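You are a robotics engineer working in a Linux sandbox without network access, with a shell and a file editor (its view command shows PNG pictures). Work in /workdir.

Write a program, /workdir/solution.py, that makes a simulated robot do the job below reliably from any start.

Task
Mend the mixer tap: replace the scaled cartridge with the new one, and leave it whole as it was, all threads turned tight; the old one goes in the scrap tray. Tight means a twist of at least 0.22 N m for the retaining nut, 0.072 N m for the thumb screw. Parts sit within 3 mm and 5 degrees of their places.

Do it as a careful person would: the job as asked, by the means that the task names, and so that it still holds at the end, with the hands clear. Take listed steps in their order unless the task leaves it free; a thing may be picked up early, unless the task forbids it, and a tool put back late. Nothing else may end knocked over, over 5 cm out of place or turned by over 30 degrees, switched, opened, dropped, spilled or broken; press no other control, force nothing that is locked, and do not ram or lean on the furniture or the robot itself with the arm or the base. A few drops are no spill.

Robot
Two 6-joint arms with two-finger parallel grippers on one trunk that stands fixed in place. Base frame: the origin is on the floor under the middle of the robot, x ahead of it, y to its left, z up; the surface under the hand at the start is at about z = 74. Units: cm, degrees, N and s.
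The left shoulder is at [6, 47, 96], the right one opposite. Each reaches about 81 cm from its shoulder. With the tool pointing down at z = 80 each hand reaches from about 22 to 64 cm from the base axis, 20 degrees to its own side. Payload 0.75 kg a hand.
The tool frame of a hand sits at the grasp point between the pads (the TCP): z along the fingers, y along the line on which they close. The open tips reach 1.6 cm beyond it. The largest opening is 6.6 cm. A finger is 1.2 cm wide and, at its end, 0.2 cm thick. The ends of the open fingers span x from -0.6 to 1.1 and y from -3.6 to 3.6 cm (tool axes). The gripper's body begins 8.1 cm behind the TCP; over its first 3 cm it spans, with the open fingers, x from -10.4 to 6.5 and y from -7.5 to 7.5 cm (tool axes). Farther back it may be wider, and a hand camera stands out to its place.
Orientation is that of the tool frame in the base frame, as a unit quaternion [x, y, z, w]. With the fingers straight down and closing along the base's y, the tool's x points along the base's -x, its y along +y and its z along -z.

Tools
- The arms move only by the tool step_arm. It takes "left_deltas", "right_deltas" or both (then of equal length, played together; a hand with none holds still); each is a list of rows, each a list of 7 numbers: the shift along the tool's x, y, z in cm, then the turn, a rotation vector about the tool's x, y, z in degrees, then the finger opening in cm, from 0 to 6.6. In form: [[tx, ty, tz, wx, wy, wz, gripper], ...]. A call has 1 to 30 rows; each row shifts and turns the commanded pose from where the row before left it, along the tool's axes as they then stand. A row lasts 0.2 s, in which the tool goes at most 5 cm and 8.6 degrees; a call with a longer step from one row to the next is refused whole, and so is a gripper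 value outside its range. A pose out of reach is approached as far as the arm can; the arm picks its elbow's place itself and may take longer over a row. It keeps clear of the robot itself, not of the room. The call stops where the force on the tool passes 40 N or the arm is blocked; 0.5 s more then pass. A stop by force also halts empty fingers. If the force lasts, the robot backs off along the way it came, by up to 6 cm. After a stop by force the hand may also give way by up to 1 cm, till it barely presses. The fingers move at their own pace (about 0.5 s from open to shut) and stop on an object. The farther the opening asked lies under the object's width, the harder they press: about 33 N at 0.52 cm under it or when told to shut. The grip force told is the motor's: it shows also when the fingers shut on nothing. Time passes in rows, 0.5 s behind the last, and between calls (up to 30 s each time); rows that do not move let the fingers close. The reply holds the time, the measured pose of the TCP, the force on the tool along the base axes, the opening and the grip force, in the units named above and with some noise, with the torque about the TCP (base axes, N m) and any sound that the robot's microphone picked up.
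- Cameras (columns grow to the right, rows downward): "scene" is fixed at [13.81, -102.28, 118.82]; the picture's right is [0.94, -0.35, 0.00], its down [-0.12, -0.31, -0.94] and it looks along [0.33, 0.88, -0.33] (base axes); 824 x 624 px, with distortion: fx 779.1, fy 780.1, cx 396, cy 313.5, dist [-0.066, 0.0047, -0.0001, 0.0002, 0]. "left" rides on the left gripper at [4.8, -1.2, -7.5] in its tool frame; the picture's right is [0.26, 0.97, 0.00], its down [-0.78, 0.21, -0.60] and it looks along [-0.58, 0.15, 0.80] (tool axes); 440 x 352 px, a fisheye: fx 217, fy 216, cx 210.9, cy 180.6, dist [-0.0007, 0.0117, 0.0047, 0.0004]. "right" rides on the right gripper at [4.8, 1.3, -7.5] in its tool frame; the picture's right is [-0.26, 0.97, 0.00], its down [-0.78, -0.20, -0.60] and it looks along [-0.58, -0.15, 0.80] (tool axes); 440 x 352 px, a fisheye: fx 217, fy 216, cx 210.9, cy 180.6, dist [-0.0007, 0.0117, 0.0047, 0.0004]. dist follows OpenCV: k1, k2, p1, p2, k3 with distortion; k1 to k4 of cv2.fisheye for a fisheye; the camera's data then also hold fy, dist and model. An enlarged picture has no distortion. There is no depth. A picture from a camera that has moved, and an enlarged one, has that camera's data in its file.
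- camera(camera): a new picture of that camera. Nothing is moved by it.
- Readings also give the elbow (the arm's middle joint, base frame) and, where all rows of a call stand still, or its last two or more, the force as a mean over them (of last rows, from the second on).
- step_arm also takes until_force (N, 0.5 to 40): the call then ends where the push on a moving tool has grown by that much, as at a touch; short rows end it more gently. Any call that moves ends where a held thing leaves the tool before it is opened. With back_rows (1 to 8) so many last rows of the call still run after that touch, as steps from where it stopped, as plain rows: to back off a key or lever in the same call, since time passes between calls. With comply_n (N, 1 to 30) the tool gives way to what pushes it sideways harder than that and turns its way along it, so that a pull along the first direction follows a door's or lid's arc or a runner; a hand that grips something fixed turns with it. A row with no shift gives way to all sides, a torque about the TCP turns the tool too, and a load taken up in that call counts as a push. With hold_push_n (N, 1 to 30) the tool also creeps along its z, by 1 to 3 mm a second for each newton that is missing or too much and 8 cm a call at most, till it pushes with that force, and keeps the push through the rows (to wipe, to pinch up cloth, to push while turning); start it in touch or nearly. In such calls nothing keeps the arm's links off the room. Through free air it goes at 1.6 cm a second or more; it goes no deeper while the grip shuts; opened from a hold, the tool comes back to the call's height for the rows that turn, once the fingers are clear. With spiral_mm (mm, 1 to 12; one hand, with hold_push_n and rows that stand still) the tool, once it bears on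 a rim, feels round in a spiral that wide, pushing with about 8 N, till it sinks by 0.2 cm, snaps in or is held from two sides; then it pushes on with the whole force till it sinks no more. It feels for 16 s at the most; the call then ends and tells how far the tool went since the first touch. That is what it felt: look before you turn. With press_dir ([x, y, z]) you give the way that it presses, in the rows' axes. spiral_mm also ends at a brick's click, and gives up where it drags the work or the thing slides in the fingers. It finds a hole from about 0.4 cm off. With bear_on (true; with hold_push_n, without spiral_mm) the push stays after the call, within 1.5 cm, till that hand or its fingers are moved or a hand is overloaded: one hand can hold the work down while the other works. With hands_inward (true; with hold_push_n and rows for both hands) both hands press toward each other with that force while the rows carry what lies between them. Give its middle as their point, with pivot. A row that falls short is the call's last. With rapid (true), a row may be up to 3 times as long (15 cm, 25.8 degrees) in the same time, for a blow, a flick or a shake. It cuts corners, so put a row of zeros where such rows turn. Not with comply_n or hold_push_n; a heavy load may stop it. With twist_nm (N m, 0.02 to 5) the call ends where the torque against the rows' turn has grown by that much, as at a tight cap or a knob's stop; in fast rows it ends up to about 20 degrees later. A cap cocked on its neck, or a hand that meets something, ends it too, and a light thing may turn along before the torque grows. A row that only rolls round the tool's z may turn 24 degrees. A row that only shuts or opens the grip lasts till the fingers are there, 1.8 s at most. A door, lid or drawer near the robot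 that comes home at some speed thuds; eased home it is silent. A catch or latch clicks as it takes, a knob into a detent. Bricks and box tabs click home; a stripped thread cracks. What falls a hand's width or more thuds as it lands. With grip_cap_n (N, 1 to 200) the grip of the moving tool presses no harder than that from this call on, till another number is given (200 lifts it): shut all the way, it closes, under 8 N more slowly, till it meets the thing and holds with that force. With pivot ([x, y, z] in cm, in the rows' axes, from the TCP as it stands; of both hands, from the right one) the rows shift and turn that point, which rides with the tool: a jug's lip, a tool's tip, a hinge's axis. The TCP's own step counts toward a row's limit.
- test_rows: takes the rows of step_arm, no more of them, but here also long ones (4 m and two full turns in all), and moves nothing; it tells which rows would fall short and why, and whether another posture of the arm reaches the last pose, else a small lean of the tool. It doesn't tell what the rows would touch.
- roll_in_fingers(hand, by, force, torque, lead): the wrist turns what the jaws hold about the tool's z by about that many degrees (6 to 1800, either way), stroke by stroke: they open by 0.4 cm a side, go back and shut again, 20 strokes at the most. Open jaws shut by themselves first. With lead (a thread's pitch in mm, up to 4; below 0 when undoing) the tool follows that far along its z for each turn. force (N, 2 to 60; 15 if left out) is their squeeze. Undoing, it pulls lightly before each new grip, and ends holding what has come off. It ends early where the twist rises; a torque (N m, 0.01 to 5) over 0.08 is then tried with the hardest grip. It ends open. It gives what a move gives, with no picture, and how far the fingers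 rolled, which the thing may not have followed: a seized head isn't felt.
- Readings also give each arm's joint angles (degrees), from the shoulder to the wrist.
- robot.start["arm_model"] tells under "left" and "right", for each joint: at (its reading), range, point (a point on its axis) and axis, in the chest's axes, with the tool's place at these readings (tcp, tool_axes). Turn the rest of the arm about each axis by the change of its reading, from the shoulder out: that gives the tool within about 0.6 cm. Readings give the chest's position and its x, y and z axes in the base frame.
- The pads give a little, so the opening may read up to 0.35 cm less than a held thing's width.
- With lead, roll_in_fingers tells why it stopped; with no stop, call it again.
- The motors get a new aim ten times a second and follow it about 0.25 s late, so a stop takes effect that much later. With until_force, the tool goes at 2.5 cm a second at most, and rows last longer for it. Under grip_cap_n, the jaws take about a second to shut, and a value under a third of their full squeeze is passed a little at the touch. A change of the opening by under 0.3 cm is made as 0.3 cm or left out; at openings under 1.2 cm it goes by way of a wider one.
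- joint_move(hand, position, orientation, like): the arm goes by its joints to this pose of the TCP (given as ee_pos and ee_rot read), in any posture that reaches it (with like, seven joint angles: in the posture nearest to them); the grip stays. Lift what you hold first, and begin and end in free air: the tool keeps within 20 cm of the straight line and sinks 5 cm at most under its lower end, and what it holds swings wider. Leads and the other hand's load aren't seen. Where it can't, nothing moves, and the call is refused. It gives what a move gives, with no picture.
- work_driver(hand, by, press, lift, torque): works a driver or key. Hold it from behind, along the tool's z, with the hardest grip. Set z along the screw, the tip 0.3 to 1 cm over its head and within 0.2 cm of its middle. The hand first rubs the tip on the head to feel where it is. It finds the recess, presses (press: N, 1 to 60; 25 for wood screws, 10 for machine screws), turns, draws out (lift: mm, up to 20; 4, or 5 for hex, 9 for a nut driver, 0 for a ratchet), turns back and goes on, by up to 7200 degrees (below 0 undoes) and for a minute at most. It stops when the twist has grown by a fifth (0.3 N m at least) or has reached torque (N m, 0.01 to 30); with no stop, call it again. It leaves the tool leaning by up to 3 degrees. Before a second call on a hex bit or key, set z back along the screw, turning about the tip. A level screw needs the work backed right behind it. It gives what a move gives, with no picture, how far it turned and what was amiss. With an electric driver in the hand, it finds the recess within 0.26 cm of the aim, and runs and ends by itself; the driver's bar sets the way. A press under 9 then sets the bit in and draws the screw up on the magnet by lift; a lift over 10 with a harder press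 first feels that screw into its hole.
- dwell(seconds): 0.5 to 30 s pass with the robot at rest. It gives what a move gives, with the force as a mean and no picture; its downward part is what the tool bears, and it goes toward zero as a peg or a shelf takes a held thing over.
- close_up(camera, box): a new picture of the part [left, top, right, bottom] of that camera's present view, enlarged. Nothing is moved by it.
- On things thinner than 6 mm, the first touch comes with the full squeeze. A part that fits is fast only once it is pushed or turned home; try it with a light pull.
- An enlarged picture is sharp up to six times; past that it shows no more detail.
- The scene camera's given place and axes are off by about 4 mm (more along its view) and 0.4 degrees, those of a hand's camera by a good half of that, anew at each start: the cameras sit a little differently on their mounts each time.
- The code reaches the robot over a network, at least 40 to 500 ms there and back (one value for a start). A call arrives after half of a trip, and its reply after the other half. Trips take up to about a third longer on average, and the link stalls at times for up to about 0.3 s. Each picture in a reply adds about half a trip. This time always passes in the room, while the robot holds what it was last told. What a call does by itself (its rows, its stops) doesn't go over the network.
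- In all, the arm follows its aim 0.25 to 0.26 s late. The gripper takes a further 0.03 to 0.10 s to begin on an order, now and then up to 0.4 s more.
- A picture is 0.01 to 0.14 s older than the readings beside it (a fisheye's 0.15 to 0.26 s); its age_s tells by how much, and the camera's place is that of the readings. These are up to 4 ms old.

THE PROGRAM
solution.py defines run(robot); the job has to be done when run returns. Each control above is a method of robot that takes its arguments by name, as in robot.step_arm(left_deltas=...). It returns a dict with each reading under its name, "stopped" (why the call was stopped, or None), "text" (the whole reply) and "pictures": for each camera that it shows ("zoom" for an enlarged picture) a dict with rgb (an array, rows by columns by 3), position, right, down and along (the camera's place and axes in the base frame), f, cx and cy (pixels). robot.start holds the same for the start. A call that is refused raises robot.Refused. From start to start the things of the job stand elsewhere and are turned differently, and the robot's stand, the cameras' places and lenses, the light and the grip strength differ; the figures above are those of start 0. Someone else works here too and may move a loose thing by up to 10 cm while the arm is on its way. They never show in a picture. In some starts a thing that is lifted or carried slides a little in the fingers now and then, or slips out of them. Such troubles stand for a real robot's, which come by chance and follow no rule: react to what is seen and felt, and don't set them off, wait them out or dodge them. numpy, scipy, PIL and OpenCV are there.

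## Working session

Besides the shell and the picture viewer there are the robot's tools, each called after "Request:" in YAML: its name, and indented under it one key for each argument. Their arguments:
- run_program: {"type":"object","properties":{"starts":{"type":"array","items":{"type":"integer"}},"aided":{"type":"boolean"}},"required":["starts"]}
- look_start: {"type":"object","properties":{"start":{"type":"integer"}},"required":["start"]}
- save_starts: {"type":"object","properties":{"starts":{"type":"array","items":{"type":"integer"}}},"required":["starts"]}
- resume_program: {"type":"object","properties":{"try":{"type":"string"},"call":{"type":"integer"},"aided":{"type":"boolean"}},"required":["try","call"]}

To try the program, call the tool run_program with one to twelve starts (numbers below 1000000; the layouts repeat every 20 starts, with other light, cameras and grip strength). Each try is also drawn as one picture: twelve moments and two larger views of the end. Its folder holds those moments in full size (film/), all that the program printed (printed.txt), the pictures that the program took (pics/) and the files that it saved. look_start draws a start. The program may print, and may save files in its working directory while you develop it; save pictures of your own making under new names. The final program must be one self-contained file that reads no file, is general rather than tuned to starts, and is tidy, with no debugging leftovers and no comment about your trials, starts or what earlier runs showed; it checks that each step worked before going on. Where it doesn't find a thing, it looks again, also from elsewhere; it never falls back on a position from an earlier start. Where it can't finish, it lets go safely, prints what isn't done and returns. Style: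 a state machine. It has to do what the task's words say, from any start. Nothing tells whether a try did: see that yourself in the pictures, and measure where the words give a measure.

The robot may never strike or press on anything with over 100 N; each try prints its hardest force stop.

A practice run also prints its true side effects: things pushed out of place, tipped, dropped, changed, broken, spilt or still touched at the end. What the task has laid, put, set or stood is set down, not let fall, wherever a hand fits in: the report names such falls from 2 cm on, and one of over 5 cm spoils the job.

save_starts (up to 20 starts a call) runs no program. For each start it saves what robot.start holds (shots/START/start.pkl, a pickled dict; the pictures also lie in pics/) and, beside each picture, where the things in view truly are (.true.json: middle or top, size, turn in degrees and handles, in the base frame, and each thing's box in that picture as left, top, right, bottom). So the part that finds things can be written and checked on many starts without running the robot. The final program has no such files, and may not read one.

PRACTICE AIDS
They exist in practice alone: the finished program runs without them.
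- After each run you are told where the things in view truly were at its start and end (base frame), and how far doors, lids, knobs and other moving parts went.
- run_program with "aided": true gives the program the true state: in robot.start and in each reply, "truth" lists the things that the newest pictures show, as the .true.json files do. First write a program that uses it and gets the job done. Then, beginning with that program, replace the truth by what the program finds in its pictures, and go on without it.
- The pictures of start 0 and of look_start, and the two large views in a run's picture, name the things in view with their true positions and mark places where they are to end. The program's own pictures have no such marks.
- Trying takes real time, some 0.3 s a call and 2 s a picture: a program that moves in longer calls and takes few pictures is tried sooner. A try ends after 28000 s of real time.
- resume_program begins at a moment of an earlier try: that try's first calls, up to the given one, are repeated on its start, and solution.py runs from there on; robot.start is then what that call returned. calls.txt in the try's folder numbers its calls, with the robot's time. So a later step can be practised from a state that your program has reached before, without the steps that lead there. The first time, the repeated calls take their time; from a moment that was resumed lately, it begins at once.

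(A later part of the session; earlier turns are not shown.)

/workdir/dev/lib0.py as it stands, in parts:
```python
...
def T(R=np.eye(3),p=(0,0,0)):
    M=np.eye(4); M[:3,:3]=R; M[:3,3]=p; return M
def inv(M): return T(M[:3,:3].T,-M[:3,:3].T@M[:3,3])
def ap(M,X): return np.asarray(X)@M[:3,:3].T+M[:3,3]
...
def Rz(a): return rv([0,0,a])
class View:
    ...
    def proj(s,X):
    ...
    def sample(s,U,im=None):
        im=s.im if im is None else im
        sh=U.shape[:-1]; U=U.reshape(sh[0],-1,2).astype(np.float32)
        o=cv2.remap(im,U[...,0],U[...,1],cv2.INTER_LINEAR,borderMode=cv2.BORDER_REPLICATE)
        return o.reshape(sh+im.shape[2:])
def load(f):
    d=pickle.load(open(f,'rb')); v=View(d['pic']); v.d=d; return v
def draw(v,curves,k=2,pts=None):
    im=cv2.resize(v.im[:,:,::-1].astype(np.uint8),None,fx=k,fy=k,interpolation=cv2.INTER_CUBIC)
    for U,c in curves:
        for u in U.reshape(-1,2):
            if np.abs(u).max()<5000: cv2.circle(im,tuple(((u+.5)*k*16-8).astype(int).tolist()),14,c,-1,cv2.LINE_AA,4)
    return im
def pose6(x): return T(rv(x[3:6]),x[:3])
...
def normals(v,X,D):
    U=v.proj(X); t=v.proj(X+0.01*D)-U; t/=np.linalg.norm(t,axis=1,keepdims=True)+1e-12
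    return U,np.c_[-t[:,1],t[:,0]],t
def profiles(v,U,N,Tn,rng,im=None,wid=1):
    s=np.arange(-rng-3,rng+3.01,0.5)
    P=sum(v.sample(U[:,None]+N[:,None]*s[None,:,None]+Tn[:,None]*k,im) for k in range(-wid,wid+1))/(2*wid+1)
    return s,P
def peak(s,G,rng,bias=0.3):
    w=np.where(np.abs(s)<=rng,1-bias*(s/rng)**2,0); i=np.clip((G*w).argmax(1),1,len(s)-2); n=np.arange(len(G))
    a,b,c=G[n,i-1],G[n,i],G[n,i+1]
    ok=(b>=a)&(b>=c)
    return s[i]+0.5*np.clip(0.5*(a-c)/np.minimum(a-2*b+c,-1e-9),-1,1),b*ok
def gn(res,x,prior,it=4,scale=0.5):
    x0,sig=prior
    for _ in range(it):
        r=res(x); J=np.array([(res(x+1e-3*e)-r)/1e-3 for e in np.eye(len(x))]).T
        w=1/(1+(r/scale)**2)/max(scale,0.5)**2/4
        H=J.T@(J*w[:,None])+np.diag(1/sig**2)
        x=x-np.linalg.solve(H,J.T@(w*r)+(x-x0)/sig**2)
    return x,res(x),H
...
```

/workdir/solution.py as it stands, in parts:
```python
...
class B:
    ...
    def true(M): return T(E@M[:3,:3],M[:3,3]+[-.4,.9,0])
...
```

View /tmp/m.jpg

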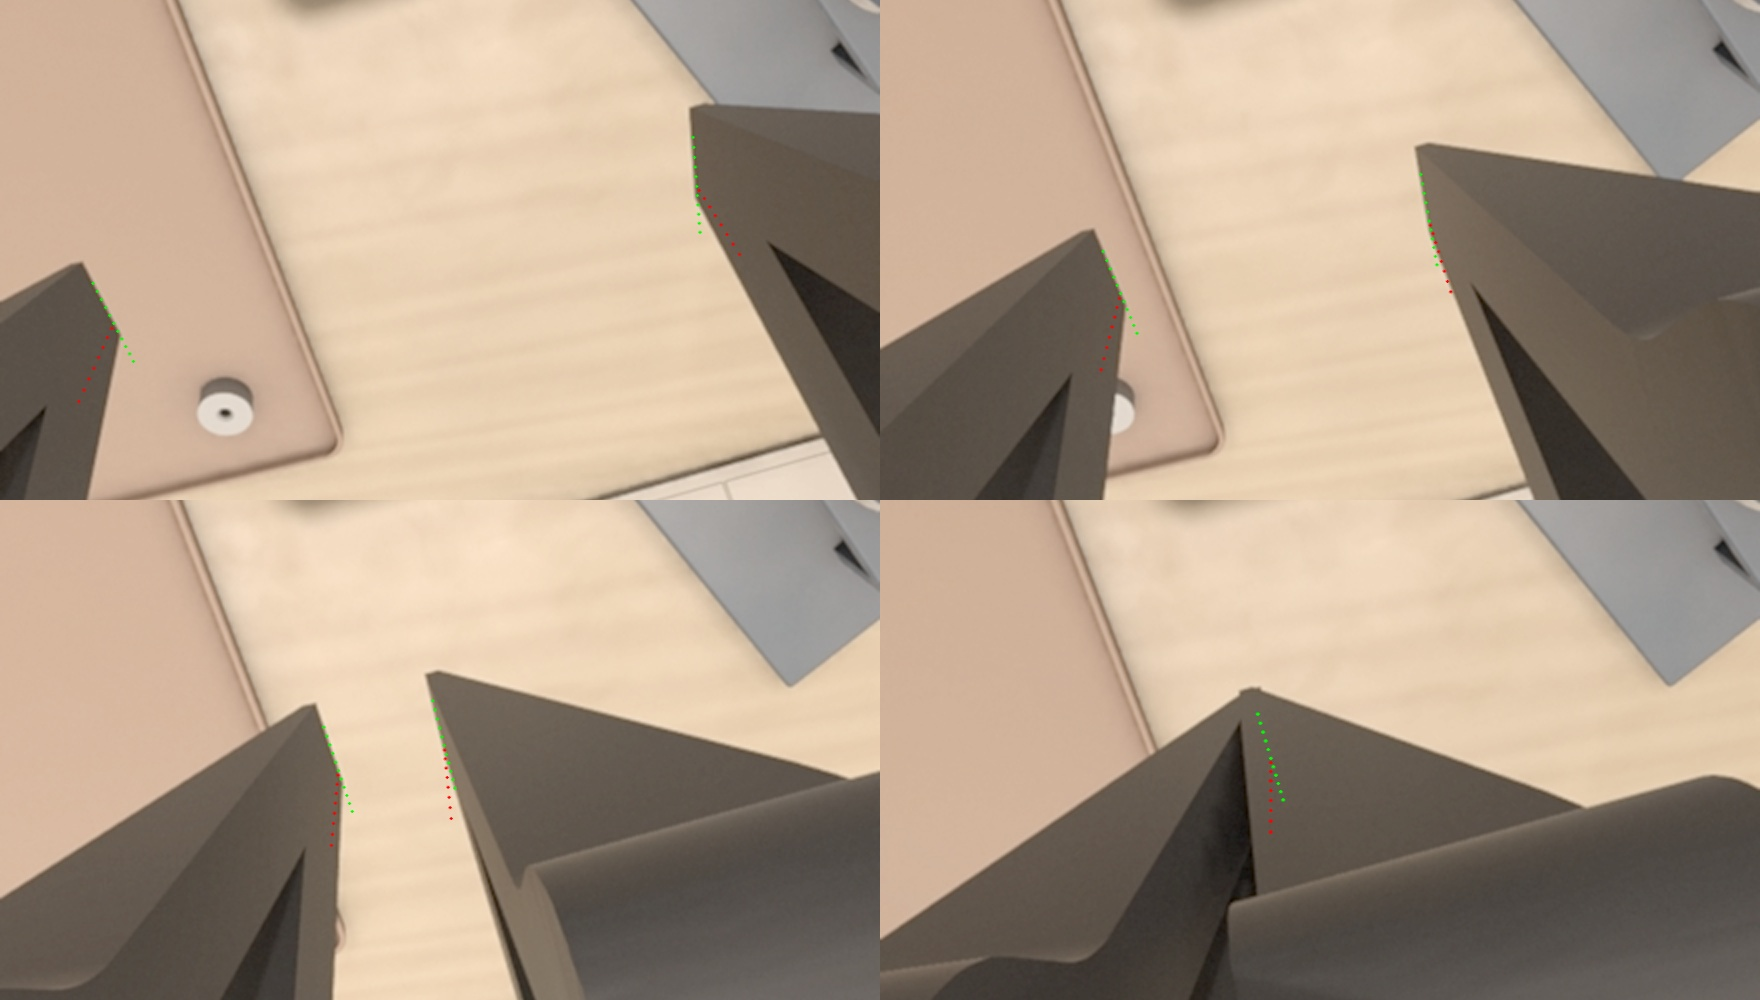

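```bash
cd /workdir; d=runs/004_start0; cat > /tmp/b.py <<E
import sys,glob; sys.path.insert(0,'dev')
from lib0 import *
mount=T(Rot.from_matrix([[-0.256,-0.7755,-0.5772],[0.9667,-0.205,-0.153],[0,-0.5972,0.8021]]).as_matrix(),[4.762,1.255,-7.55])
V=[load('$d/f'+w+'.pkl') for w in ['6.6','5','3.5','2','1.2']]
def lines(g,w,s):
    P=[[[g[0],g[1],1.4],[g[2],g[3],-1.5]],[[.7,g[4],1.6],[.05,g[5],1.6]],[[g[6],g[7],1.3],[g[8],g[9],-1.5]]]
    out=[]
    for a in P:
        a=(np.array(a)+[0,w/2,0])*[1,s,1]; t=np.linspace(0,1,14)[:,None]
        out.append((a[0]+(a[1]-a[0])*t,np.tile(a[1]-a[0],(14,1))))
    return np.vstack([o[0] for o in out]),np.vstack([o[1] for o in out])
x=np.r_[.88,.25,1.2,1.4,0,0,-.17,0,-.6,0, -.035,-.006,0,.05,.03,0]; x0=x.copy(); sig=np.r_[[.3]*4,.03,.03,[.3]*4,.01,.01,.2,.03,.03,.3]
for rng in(20,20,10,5,3,2):
    O=[]
    for v in V:
        w=v.d['last']['right_width']; M=inv(pose6(x[10:])@mount)
        for s in(1,-1):
            X,D=lines(x,w,s); U,N,Tn=normals(v,ap(M,X),D@M[:3,:3].T)
            sv,P=profiles(v,U,N,Tn,rng,v.im.sum(2)); d,g=peak(sv,np.abs(gaussian_filter1d(P,1.5,axis=1,order=1)),rng)
            ok=(g>15)&(U>3).all(1)&(U<436).all(1)
            if s==1 and w<3.6: ok[28:]=False
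            if s==1 and w<2.6: ok[14:]=False
            O.append((v,w,s,ok,(U+N*d[:,None])[ok],N[ok]))
    f=lambda x:np.concatenate([((v.proj(ap(inv(pose6(x[10:])@mount),lines(x,w,s)[0][ok]))-Q)*N).sum(1) for v,w,s,ok,Q,N in O])
    x,r,H=gn(f,x,(x0,sig),scale=max(.3,rng/5))
    print(x,len(r),np.median(np.abs(r)))
ims=[]
for v in V[:4]:
    w=v.d['last']['right_width']
    cs=[(v.proj(ap(inv(pose6(x[10:])@mount),lines(x,w,s)[0])),(0,255,0)) for s in(1,-1)]
    ims.append(draw(v,cs)[200:700])
cv2.imwrite('/tmp/m.jpg',np.vstack([np.hstack(ims[:2]),np.hstack(ims[2:])]))
E
python3 /tmp/b.py
```

```text
[ 0.865  0.273  1.424  1.575 -0.002 -0.003 -0.271  0.024 -0.939  0.162 -0.035 -0.005 -0.019  0.049  0.03   0.127] 316 0.27273495265641895
[ 0.867  0.267  1.453  1.529 -0.001 -0.002 -0.292  0.036 -0.964  0.175 -0.035 -0.005 -0.026  0.049  0.03   0.146] 321 0.28154866757712843
[ 0.866  0.273  1.452  1.539 -0.003 -0.004 -0.284  0.032 -1.114  0.238 -0.035 -0.001 -0.021  0.048  0.03   0.209] 316 0.15994062545180898
[ 0.863  0.275  1.448  1.543 -0.002 -0.004 -0.274  0.027 -1.213  0.281 -0.034  0.002 -0.027  0.048  0.03   0.245] 314 0.10691464853861038
[ 0.862  0.274  1.447  1.545 -0.002 -0.003 -0.269  0.025 -1.238  0.293 -0.034  0.003 -0.03   0.049  0.03   0.259] 317 0.0976660158414468
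[ 0.863  0.274  1.447  1.545 -0.002 -0.004 -0.268  0.025 -1.238  0.293 -0.034  0.003 -0.029  0.049  0.03   0.262] 311 0.09494915442461678
```

View /tmp/m.jpg

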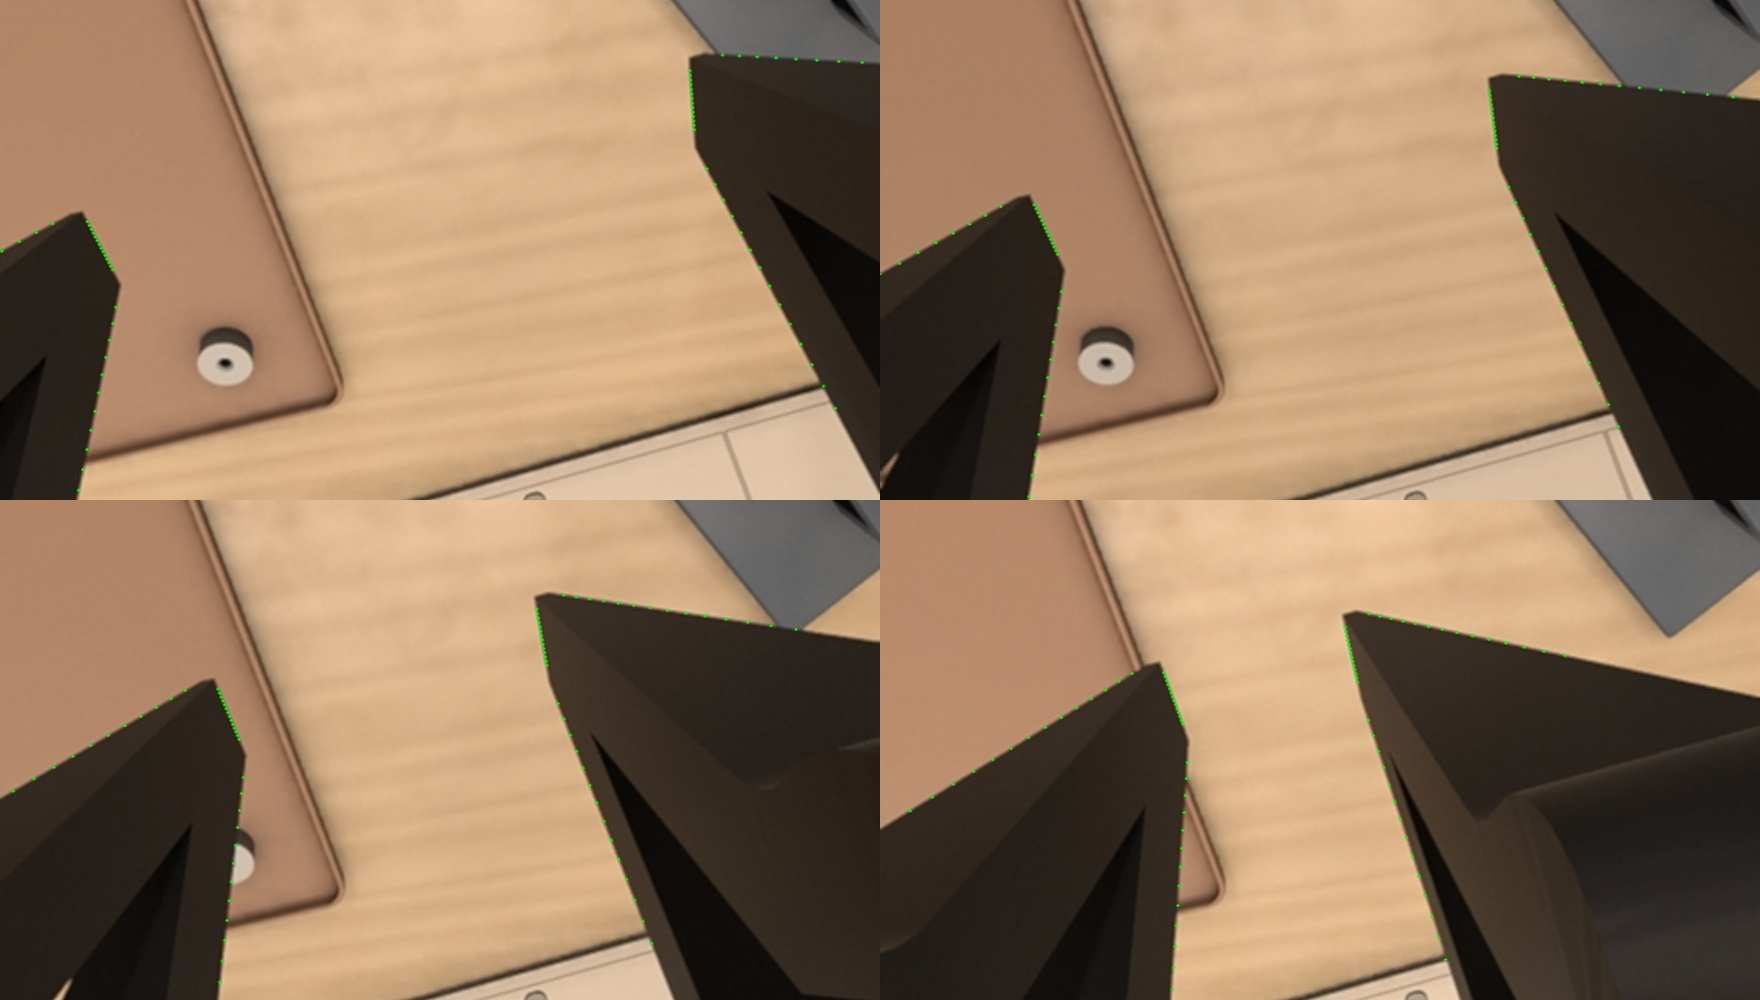

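```bash
cd /workdir; cat > /tmp/b.py <<'E'
import sys,glob,json; sys.path.insert(0,'dev')
from lib0 import *
np.set_printoptions(precision=2)
xs=np.arange(15,70,.4); ys=np.arange(-78,45,.4); G=np.stack(np.meshgrid(xs,ys,indexing='ij'),-1)
ims=[]
for s in range(20):
    st=pickle.load(open(f'shots/{s}/start.pkl','rb')); row=[]
    for c in ['scene','right']:
        v=View(st['pictures'][c]); X=ap(inv(v.T),np.dstack([G,np.full(G.shape[:2],74.3)]))
        U=v.proj(X); im=v.sample(U); h,w=v.im.shape[:2]; ok=(U>0).all(-1)&(U<[w,h]).all(-1)
        im[~ok]=0
        L=np.log(cv2.GaussianBlur(im,(0,0),1)+4); u=L[...,0]-L[...,1]; b=L[...,2]-L[...,1]
        wood=ok&(im[...,1]>70)&(b<-.15)&(u>.05)
        H,e1,e2=np.histogram2d(u[wood],b[wood],[np.arange(0,.6,.01),np.arange(-.8,0,.01)]); H=cv2.GaussianBlur(H,(0,0),1.5); i,j=np.unravel_index(H.argmax(),H.shape); u0,b0=e1[i]+.005,e2[j]+.005
        du,db=u-u0,b-b0
        vis=np.dstack([128+db*250,128+(du+db)*0+(L[...,1]-np.median(L[...,1][wood]))*60,128+du*400]).clip(0,255); vis[~ok]=0
        row+=[im[...,::-1],vis]
        if c=='scene':
            th={t['name']:t for cc in['scene','left','right'] for t in json.load(open(f'shots/{s}/pics/000_{cc}.true.json'))['things']}
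            def at(p): i,j=int((p[0]-15)/.4),int((p[1]+78)/.4); return np.array([du[i,j],db[i,j]])
            t=th['new cartridge']; pc=ap(T(Rz(t['yaw']),t['centre']),[-8,-8,0])
            t2=th['screw cover']; e=v.T[:2,3]-t2['centre'][:2]
            print(s,np.array([u0,b0]),'tray',at(pc),'plate',at(t2['centre'][:2]+6.5*e/np.linalg.norm(e)),'red',at(th['scrap']['top']))
    if s in(0,1,3,4,5,11,12): ims.append(np.hstack(row))
cv2.imwrite('/tmp/m.jpg',np.vstack(ims))
E
python3 /tmp/b.py
```

```text
0 [ 0.12 -0.21] tray [0.09 0.04] plate [-0.27  0.34] red [-0.09  0.16]
1 [ 0.1  -0.18] tray [0.1  0.01] plate [-0.22  0.29] red [0.88 0.23]
2 [ 0.15 -0.2 ] tray [0.09 0.01] plate [-0.03  0.06] red [0.96 0.24]
3 [ 0.09 -0.18] tray [0.08 0.03] plate [-0.22  0.3 ] red [1.13 0.25]
4 [ 0.18 -0.27] tray [0.08 0.02] plate [-0.23  0.3 ] red [1.16 0.23]
5 [ 0.14 -0.25] tray [0.1  0.02] plate [-0.18  0.27] red [1.19 0.21]
6 [ 0.15 -0.21] tray [0.07 0.04] plate [-0.24  0.29] red [1.02 0.23]
7 [ 0.1  -0.18] tray [0.08 0.02] plate [-0.2   0.27] red [0.86 0.22]
8 [ 0.14 -0.27] tray [0.08 0.04] plate [0.   0.02] red [1.02 0.18]
9 [ 0.14 -0.27] tray [0.09 0.04] plate [-0.25  0.32] red [1.22 0.26]
10 [ 0.12 -0.26] tray [0.08 0.03] plate [-0.23  0.29] red [-0.05  0.13]
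11 [ 0.14 -0.2 ] tray [0.07 0.01] plate [-0.19  0.28] red [1.21 0.25]
12 [ 0.12 -0.22] tray [0.11 0.02] plate [-0.25  0.32] red [1.16 0.25]
13 [ 0.12 -0.24] tray [0.09 0.  ] plate [-0.22  0.3 ] red [0.93 0.23]
14 [ 0.11 -0.2 ] tray [0.1  0.02] plate [-0.21  0.26] red [0.95 0.18]
15 [ 0.15 -0.15] tray [0.07 0.05] plate [-0.02  0.04] red [0.12 0.14]
16 [ 0.12 -0.21] tray [0.09 0.01] plate [-0.18  0.23] red [0.84 0.21]
17 [ 0.15 -0.23] tray [0.08 0.03] plate [-0.19  0.28] red [1.13 0.23]
18 [ 0.09 -0.2 ] tray [0.1  0.02] plate [-0.23  0.31] red [0.68 0.23]
19 [ 0.1  -0.19] tray [0.08 0.02] plate [-0.24  0.28] red [-0.    0.15][ WARN:0@2.156] global loadsave.cpp:1063 imwrite_ Unsupported depth image for selected encoder is fallbacked to CV_8U.
```

View /tmp/m.jpg

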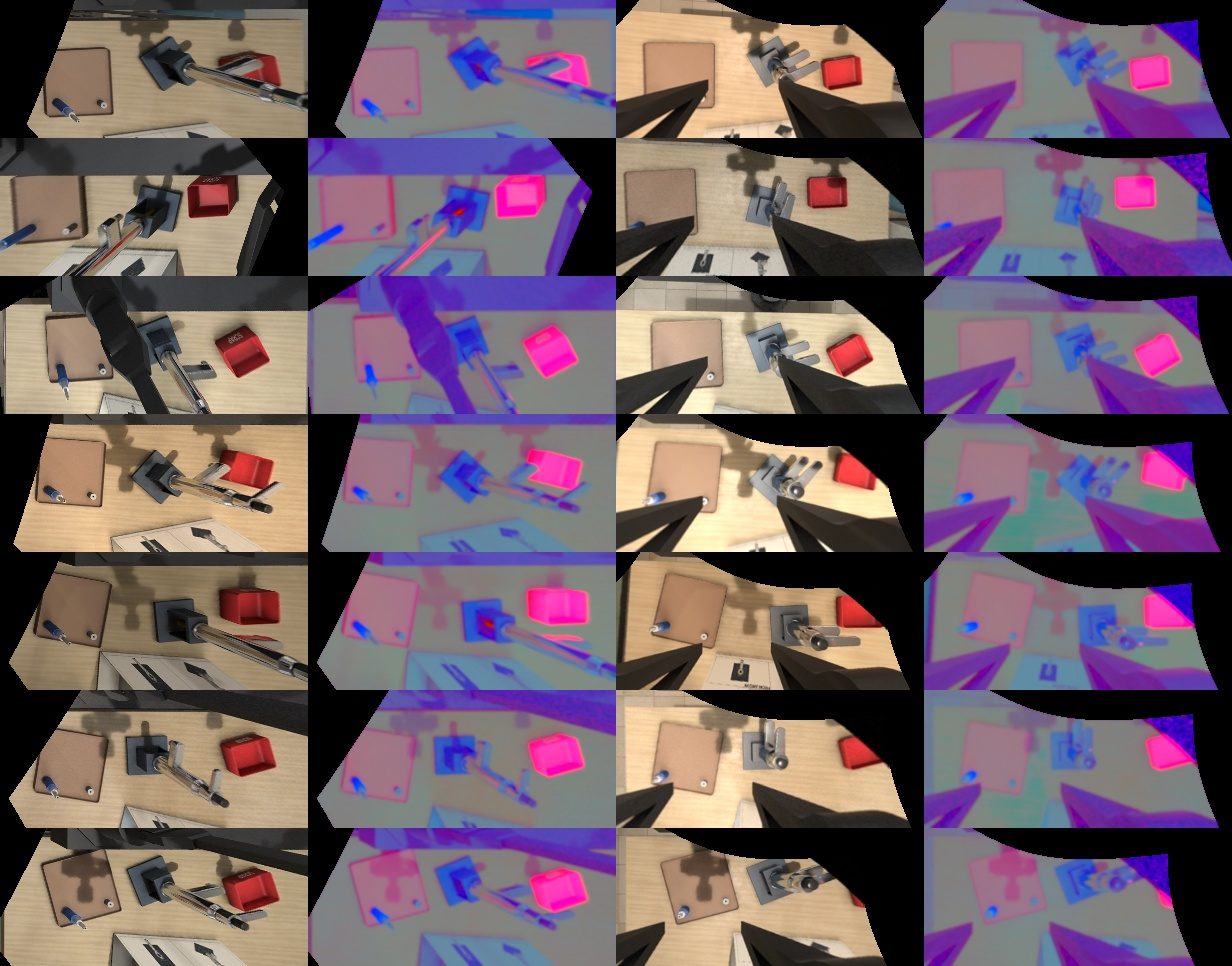

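```bash
cd /workdir && ls -la . dev runs shots | head -120 && cat dev/vis0.py
```

```text
.:
total 40
drwxr-xr-x  7 agent agent  4096 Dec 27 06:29 .
drwxr-xr-x 22 root  root   4096 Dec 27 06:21 ..
drwxr-xr-x  2 agent agent  4096 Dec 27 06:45 dev
drwxr-xr-x  2 agent agent  4096 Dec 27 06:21 pics
drwxr-xr-x  5 agent agent  4096 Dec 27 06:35 runs
drwxr-xr-x 22 agent agent  4096 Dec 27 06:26 shots
-rw-r--r--  1 agent agent 11716 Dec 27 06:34 solution.py
drwxr-xr-x  3 agent agent  4096 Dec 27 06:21 start0

dev:
total 60
drwxr-xr-x 2 agent agent 4096 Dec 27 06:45 .
drwxr-xr-x 7 agent agent 4096 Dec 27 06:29 ..
-rw-r--r-- 1 agent agent 1604 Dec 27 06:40 ba1.py
-rw-r--r-- 1 agent agent 1273 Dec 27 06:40 ba2.py
-rw-r--r-- 1 agent agent 2102 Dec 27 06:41 ba3.py
-rw-r--r-- 1 agent agent 1984 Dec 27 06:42 ba4.py
-rw-r--r-- 1 agent agent 2401 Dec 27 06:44 ba5.py
-rw-r--r-- 1 agent agent 2142 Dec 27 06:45 ba6.py
-rw-r--r-- 1 agent agent 2668 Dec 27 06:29 base0.py
-rw-r--r-- 1 agent agent 1665 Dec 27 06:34 kin0.py
-rw-r--r-- 1 agent agent 7128 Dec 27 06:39 lib0.py
-rw-r--r-- 1 agent agent  614 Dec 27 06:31 mont.py
-rw-r--r-- 1 agent agent 5463 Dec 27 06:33 vis0.py

runs:
total 20
drwxr-xr-x 5 agent agent 4096 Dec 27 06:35 .
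drwxr-xr-x 7 agent agent 4096 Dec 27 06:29 ..
drwxr-xr-x 4 agent agent 4096 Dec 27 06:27 002_start0
drwxr-xr-x 4 agent agent 4096 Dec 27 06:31 003_start0
drwxr-xr-x 4 agent agent 4096 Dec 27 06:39 004_start0

shots:
total 88
drwxr-xr-x 22 agent agent 4096 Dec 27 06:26 .
drwxr-xr-x  7 agent agent 4096 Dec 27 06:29 ..
drwxr-xr-x  3 agent agent 4096 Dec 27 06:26 0
drwxr-xr-x  3 agent agent 4096 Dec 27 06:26 1
drwxr-xr-x  3 agent agent 4096 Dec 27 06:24 10
drwxr-xr-x  3 agent agent 4096 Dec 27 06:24 11
drwxr-xr-x  3 agent agent 4096 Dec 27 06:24 12
drwxr-xr-x  3 agent agent 4096 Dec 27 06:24 13
drwxr-xr-x  3 agent agent 4096 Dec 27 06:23 14
drwxr-xr-x  3 agent agent 4096 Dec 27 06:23 15
drwxr-xr-x  3 agent agent 4096 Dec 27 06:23 16
drwxr-xr-x  3 agent agent 4096 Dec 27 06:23 17
drwxr-xr-x  3 agent agent 4096 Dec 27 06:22 18
drwxr-xr-x  3 agent agent 4096 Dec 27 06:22 19
drwxr-xr-x  3 agent agent 4096 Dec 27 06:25 2
drwxr-xr-x  3 agent agent 4096 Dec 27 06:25 3
drwxr-xr-x  3 agent agent 4096 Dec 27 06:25 4
drwxr-xr-x  3 agent agent 4096 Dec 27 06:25 5
drwxr-xr-x  3 agent agent 4096 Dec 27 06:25 6
drwxr-xr-x  3 agent agent 4096 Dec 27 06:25 7
drwxr-xr-x  3 agent agent 4096 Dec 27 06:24 8
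drwxr-xr-x  3 agent agent 4096 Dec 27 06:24 9
import cv2, numpy as np, pickle
from scipy.spatial.transform import Rotation as Rot
from scipy.ndimage import gaussian_filter1d
np.set_printoptions(precision=3,suppress=True,linewidth=200)
def T(R=np.eye(3),p=(0,0,0)):
    M=np.eye(4); M[:3,:3]=R; M[:3,3]=p; return M
def inv(M): return T(M[:3,:3].T,-M[:3,:3].T@M[:3,3])
def ap(M,X): return np.asarray(X)@M[:3,:3].T+M[:3,3]
def rv(v): return cv2.Rodrigues(np.radians(np.array(v,float)))[0]
def logR(R): return Rot.from_matrix(R[:3,:3]).as_rotvec(degrees=True)
def Rz(a): return rv([0,0,a])
class View:
    def __init__(s,p):
        s.im=p['rgb'].astype(np.float32); s.f=np.array([p['f'],p.get('fy',p['f'])]); s.c=np.array([p['cx'],p['cy']])
        s.model=p.get('model'); s.dist=p.get('dist')
        R=Rot.from_matrix(np.array([p['right'],p['down'],p['along']]).T).as_matrix()
        s.T=T(R,p['position'])
    def proj(s,X):
        x=X[...,:2]/np.maximum(X[...,2:],1e-3)
        if s.model=='fisheye':
            r=np.linalg.norm(X[...,:2],axis=-1,keepdims=True)+1e-9; t=np.arctan2(r,X[...,2:]); k=s.dist
            x=X[...,:2]/r*t*(1+k[0]*t**2+k[1]*t**4+k[2]*t**6+k[3]*t**8)
        elif s.model=='radial':
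            k=s.dist; r2=(x**2).sum(-1,keepdims=True); a,b=x[...,:1],x[...,1:]
            x=x*(1+k[0]*r2+k[1]*r2**2)+np.concatenate([2*k[2]*a*b+k[3]*(r2+2*a*a),k[2]*(r2+2*b*b)+2*k[3]*a*b],-1)
        return x*s.f+s.c
    def ray(s,u):
        x=(np.array(u,float)-s.c)/s.f
        if s.model=='fisheye':
            x=cv2.fisheye.undistortPoints(x.reshape(-1,1,2),np.eye(3),np.array(s.dist,float)).reshape(x.shape)
        elif s.model=='radial':
            x=cv2.undistortPoints(x.reshape(-1,1,2),np.eye(3),np.array(s.dist,float)).reshape(x.shape)
        return np.concatenate([x,np.ones_like(x[...,:1])],-1)
    def sample(s,U,im=None):
        im=s.im if im is None else im
        sh=U.shape[:-1]; U=U.reshape(sh[0],-1,2).astype(np.float32)
        o=cv2.remap(im,U[...,0],U[...,1],cv2.INTER_LINEAR,borderMode=cv2.BORDER_REPLICATE)
        return o.reshape(sh+im.shape[2:])
def load(f):
    d=pickle.load(open(f,'rb')); v=View(d['pic']); v.d=d; return v
def draw(v,curves,k=2,pts=None):
    im=cv2.resize(v.im[:,:,::-1].astype(np.uint8),None,fx=k,fy=k,interpolation=cv2.INTER_CUBIC)
    for U,c in curves:
        for u in U.reshape(-1,2):
            if np.abs(u).max()<5000: cv2.circle(im,tuple(((u+.5)*k*16-8).astype(int).tolist()),14,c,-1,cv2.LINE_AA,4)
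    return im
def pose6(x): return T(rv(x[3:6]),x[:3])
def polyline(P,step=0.25,closed=True,trim=0.0):
    P=np.array(P,float); X=[];D=[]
    for i in range(len(P)-(0 if closed else 1)):
        a,b=P[i],P[(i+1)%len(P)]; L=np.linalg.norm(b-a); n=max(2,int((L-2*trim)/step))
        t=(trim+(np.arange(n)+.5)/n*(L-2*trim))/L
        X.append(a+(b-a)*t[:,None]); D.append(np.tile((b-a)/L,(n,1)))
    return np.vstack(X),np.vstack(D)
def rect(a,b,z,step=.25,trim=.3): return polyline([[-a,-b,z],[a,-b,z],[a,b,z],[-a,b,z]],step,True,trim)
def circle(r,z,n=72):
    t=np.arange(n)*2*np.pi/n
    return np.c_[r*np.cos(t),r*np.sin(t),np.full(n,z)],np.c_[-np.sin(t),np.cos(t),np.zeros(n)]
def hid_cyl(X,eye,r,z0,z1):
    t=np.linspace(0.02,1,50)[:,None,None]; Q=X+(eye-X)*t
    return ((Q[...,0]**2+Q[...,1]**2<r*r)&(Q[...,2]>z0)&(Q[...,2]<z1)).any(0)
def hid_box(X,eye,lo,hi):
    d=eye-X; d=np.where(np.abs(d)<1e-9,1e-9,d); a=(np.array(lo)-X)/d; b=(np.array(hi)-X)/d
    return np.maximum(np.minimum(a,b).max(1),0.005)<np.minimum(np.maximum(a,b).min(1),1)
def normals(v,X,D):
    U=v.proj(X); t=v.proj(X+0.01*D)-U; t/=np.linalg.norm(t,axis=1,keepdims=True)+1e-12
    return U,np.c_[-t[:,1],t[:,0]],t
def profiles(v,U,N,Tn,rng,im=None,wid=1):
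    s=np.arange(-rng-3,rng+3.01,0.5)
    P=sum(v.sample(U[:,None]+N[:,None]*s[None,:,None]+Tn[:,None]*k,im) for k in range(-wid,wid+1))/(2*wid+1)
    return s,P
def peak(s,G,rng,bias=0.3):
    w=np.where(np.abs(s)<=rng,1-bias*(s/rng)**2,0); i=np.clip((G*w).argmax(1),1,len(s)-2); n=np.arange(len(G))
    a,b,c=G[n,i-1],G[n,i],G[n,i+1]
    ok=(b>=a)&(b>=c)
    return s[i]+0.5*np.clip(0.5*(a-c)/np.minimum(a-2*b+c,-1e-9),-1,1),b*ok
def gn(res,x,prior,it=4,scale=0.5):
    x0,sig=prior
    for _ in range(it):
        r=res(x); J=np.array([(res(x+1e-3*e)-r)/1e-3 for e in np.eye(len(x))]).T
        w=1/(1+(r/scale)**2)/max(scale,0.5)**2/4
        H=J.T@(J*w[:,None])+np.diag(1/sig**2)
        x=x-np.linalg.solve(H,J.T@(w*r)+(x-x0)/sig**2)
    return x,res(x),H
def plate_vis(X,eye):
    return ~(hid_cyl(X,eye,2.9,0,15.3)|hid_cyl(X,eye,2.3,0,18)|hid_cyl(X,eye,1.5,0,19.2)|hid_box(X,eye,[-1.7,-11.7,6],[1.7,0,10.5])|hid_box(X,eye,[-1.4,-9,16.5],[1.4,0,18.3])|hid_box(X,eye,[-4.8,-3.8,0],[4.8,3.8,4.2]))
def fit_plate(v,M0,sig=np.array([1,1,1,4,4,4.]),ranges=(40,20,8,3,2),dims=(8,7.5,.4)):
    # M0: tap -> camera
    X,D=rect(*dims); x=np.zeros(6); sg=v.im[...,0]-v.im[...,2]
    for rng in ranges:
        M=pose6(x)@M0; eye=inv(M)[:3,3]
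        U,N,Tn=normals(v,ap(M,X),D@M[:3,:3].T)
        h,w=sg.shape
        ok=plate_vis(X,eye)&(U>3).all(1)&(U<[w-4,h-4]).all(1)
        s,P=profiles(v,U,N,Tn,rng,sg)
        G=gaussian_filter1d(P,max(1.5,rng/8),axis=1,order=1)*2
        G=G/(gaussian_filter1d(np.abs(P),6,axis=1)+10) if rng>3 else G
        d,g=peak(s,G,rng)
        ok&=g>(0.02 if rng>3 else 2)
        Q=(U+N*d[:,None])[ok]; Nn=N[ok]; Xo=X[ok]
        x,r,H=gn(lambda x:((v.proj(ap(pose6(x)@M0,Xo))-Q)*Nn).sum(1),x,(np.zeros(6),sig),scale=max(.3,rng/8))
    return pose6(x)@M0,r,Q,H,Xo
```

```bash
cd /workdir && cat dev/kin0.py dev/base0.py dev/mont.py; cat start0/pics/000_scene.true.json 2>/dev/null | head -100; ls start0/pics shots/0 shots/0/pics
```

```text
class Kin:
    def __init__(s,start,h):
        m=start['arm_model'][h]; k=[0,1,3,4,5,6]
        s.q0=np.array(m['at'])[k]; s.pt=np.array(m['point'])[k]+start['chest position']; s.ax=np.array(m['axis'])[k]
        s.ax/=np.linalg.norm(s.ax,axis=1,keepdims=True)
        s.M=T(Rot.from_matrix(np.array(m['tool_axes']).T).as_matrix(),np.array(m['tcp'])+start['chest position'])
    def fk(s,q,jac=False):
        M=np.eye(4); A=[];P=[]
        for a,p,d in zip(s.ax,s.pt,q-s.q0):
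            A.append(M[:3,:3]@a);P.append(ap(M,p))
            R=rv(a*d); M=M@T(R,p-R@p)
        M=M@s.M
        if jac:
            A=np.array(A); return M,np.vstack([np.radians(np.cross(A,M[:3,3]-np.array(P))).T,A.T])
        return M
    def ik(s,M,q):
        q=np.array(q,float)
        for _ in range(30):
            F,J=s.fk(q,True); e=np.r_[M[:3,3]-F[:3,3],logR(M@inv(F))]
            dq=np.linalg.solve(J.T@J+1e-6*np.eye(6),J.T@e); q+=dq/max(1,np.abs(dq).max()/15)
            if np.abs(dq).max()<1e-5: break
        return q
def readT(last,h): return T(Rot.from_quat(last[h+'_ee_rot']).as_matrix(),last[h+'_ee_pos'])
def readq(last,h): return np.array(last[h+'_joint angles'])[[0,1,3,4,5,6]]
def box_for(v,X):
    x=X[:,:2]/X[:,2:]; want=np.r_[x.min(0),x.max(0)]; c=(want[:2]+want[2:])/2; hw=(want[2:]-want[:2]).max()/2; want=np.r_[c-hw,c+hw]
    aim=want.copy(); h,w=v.im.shape[:2]
    for _ in range(12):
        e=v.proj(np.array([[aim[0],c[1],1],[c[0],aim[1],1],[aim[2],c[1],1],[c[0],aim[3],1]]))
        b=np.clip([e[0,0],e[1,1],e[2,0],e[3,1]],0,[w,h,w,h])
        y=v.ray(b[[[0,1],[2,1],[2,3],[0,3]]])[:,:2]
        aim+=0.6*(want-np.r_[y.min(0),y.max(0)])
    return b
import cv2, numpy as np, pickle, time
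from scipy.spatial.transform import Rotation as Rot
np.set_printoptions(precision=2,suppress=True,linewidth=200)
DOWN=np.diag([-1.,1,-1])
def Rz(a): return Rot.from_euler('z',a,degrees=True).as_matrix()
def Ry(a): return Rot.from_euler('y',a,degrees=True).as_matrix()
def Rx(a): return Rot.from_euler('x',a,degrees=True).as_matrix()
class B:
    def __init__(s,robot):
        s.r=robot; s.last=dict(robot.start); s.log=[]; s.g={h:s.last.get(h+'_width',6.6) for h in('left','right')}
        if 'right_ee_pos' not in s.last: s.last=robot.dwell(seconds=0.5); s.g={h:s.last[h+'_width'] for h in('left','right')}
    def pose(s,h):
        return np.array(s.last[h+'_ee_pos']),Rot.from_quat(s.last[h+'_ee_rot']).as_matrix()
    def call(s,name,**k):
        r=getattr(s.r,name)(**k); s.last={**s.last,**r}
        if r['stopped']: print('STOP',r['stopped'])
        return r
    def step(s,h,rows,**k):
        return s.call('step_arm',**{h+'_deltas':[[float(x) for x in r] for r in rows]},**k)
    def shift(s,h,dp,dR=np.eye(3),v=2.5,w=7,hold=0,**k):
        p,R=s.pose(h)
        rv=Rot.from_matrix(R.T@dR@R).as_rotvec(degrees=True)
        n=max(1,int(np.ceil(max(np.linalg.norm(dp)/v,np.linalg.norm(rv)/w))))
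        rows=[]
        for i in range(n):
            Ri=R@Rot.from_rotvec(rv*i/n,degrees=True).as_matrix()
            rows.append([*(Ri.T@np.array(dp)/n),*(rv/n),s.g[h]])
        rows+=[[0,0,0,0,0,0,s.g[h]]]*hold
        for i in range(0,len(rows),30):
            r=s.step(h,rows[i:i+30],**k)
            if r['stopped']: break
        return r
    def goto(s,h,p1,R1,it=1,vb=False,**k):
        for i in range(it):
            p,R=s.pose(h)
            r=s.shift(h,np.array(p1)-p,R1@R.T,**k)
            p,R=s.pose(h)
            if vb: print('  err',p-p1,Rot.from_matrix(R@R1.T).as_rotvec(degrees=True),s.last[h+'_force'],s.last[h+'_ft_torque'])
        return r
    def state(s,h,t=''):
        p,R=s.pose(h)
        print(t,'t',s.last['time_s'],p,Rot.from_matrix(R@DOWN.T).as_rotvec(degrees=True),'F',s.last[h+'_force'],'T',s.last[h+'_ft_torque'],'w',s.last[h+'_width'],s.last[h+'_grasp_force'],'q',s.last[h+'_joint angles'])
    def pic(s,cam,name,box=None):
        r=s.r.camera(camera=cam) if box is None else s.r.close_up(camera=cam,box=[int(b) for b in box])
        p=list(r['pictures'].values())[0]
        cv2.imwrite(name+'.png',p['rgb'][:,:,::-1])
        pickle.dump(dict(pic=p,cam=cam,box=box,last={k:v for k,v in s.last.items() if k!='pictures'},truth=r.get('truth')),open(name+'.pkl','wb'))
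        return p
def truth(st,name):
    for t in st.get('truth',[]):
        if t['name']==name: return t
import sys,cv2,numpy as np
out,cols,size=sys.argv[1],int(sys.argv[2]),int(sys.argv[3])
ims=[]
for f in sys.argv[4:]:
    im=cv2.imread(f); k=size/max(im.shape[:2]); im=cv2.resize(im,None,fx=k,fy=k,interpolation=cv2.INTER_AREA if k<1 else cv2.INTER_CUBIC)
    cv2.putText(im,f.split('/')[-1][:-4],(3,14),0,0.5,(0,255,255),1)
    ims.append(im)
H=max(i.shape[0] for i in ims);W=max(i.shape[1] for i in ims)
ims=[cv2.copyMakeBorder(i,0,H-i.shape[0],0,W-i.shape[1],0) for i in ims]
while len(ims)%cols: ims.append(ims[0]*0)
cv2.imwrite(out,np.vstack([np.hstack(ims[i:i+cols]) for i in range(0,len(ims),cols)]),[1,92])
shots/0:
pics
start.pkl

shots/0/pics:
000_left.json
000_left.png
000_left.true.json
000_right.json
000_right.png
000_right.true.json
000_scene.json
000_scene.png
000_scene.true.json

start0/pics:
000_left.json
000_left.png
000_right.json
000_right.png
000_scene.json
000_scene.png
```

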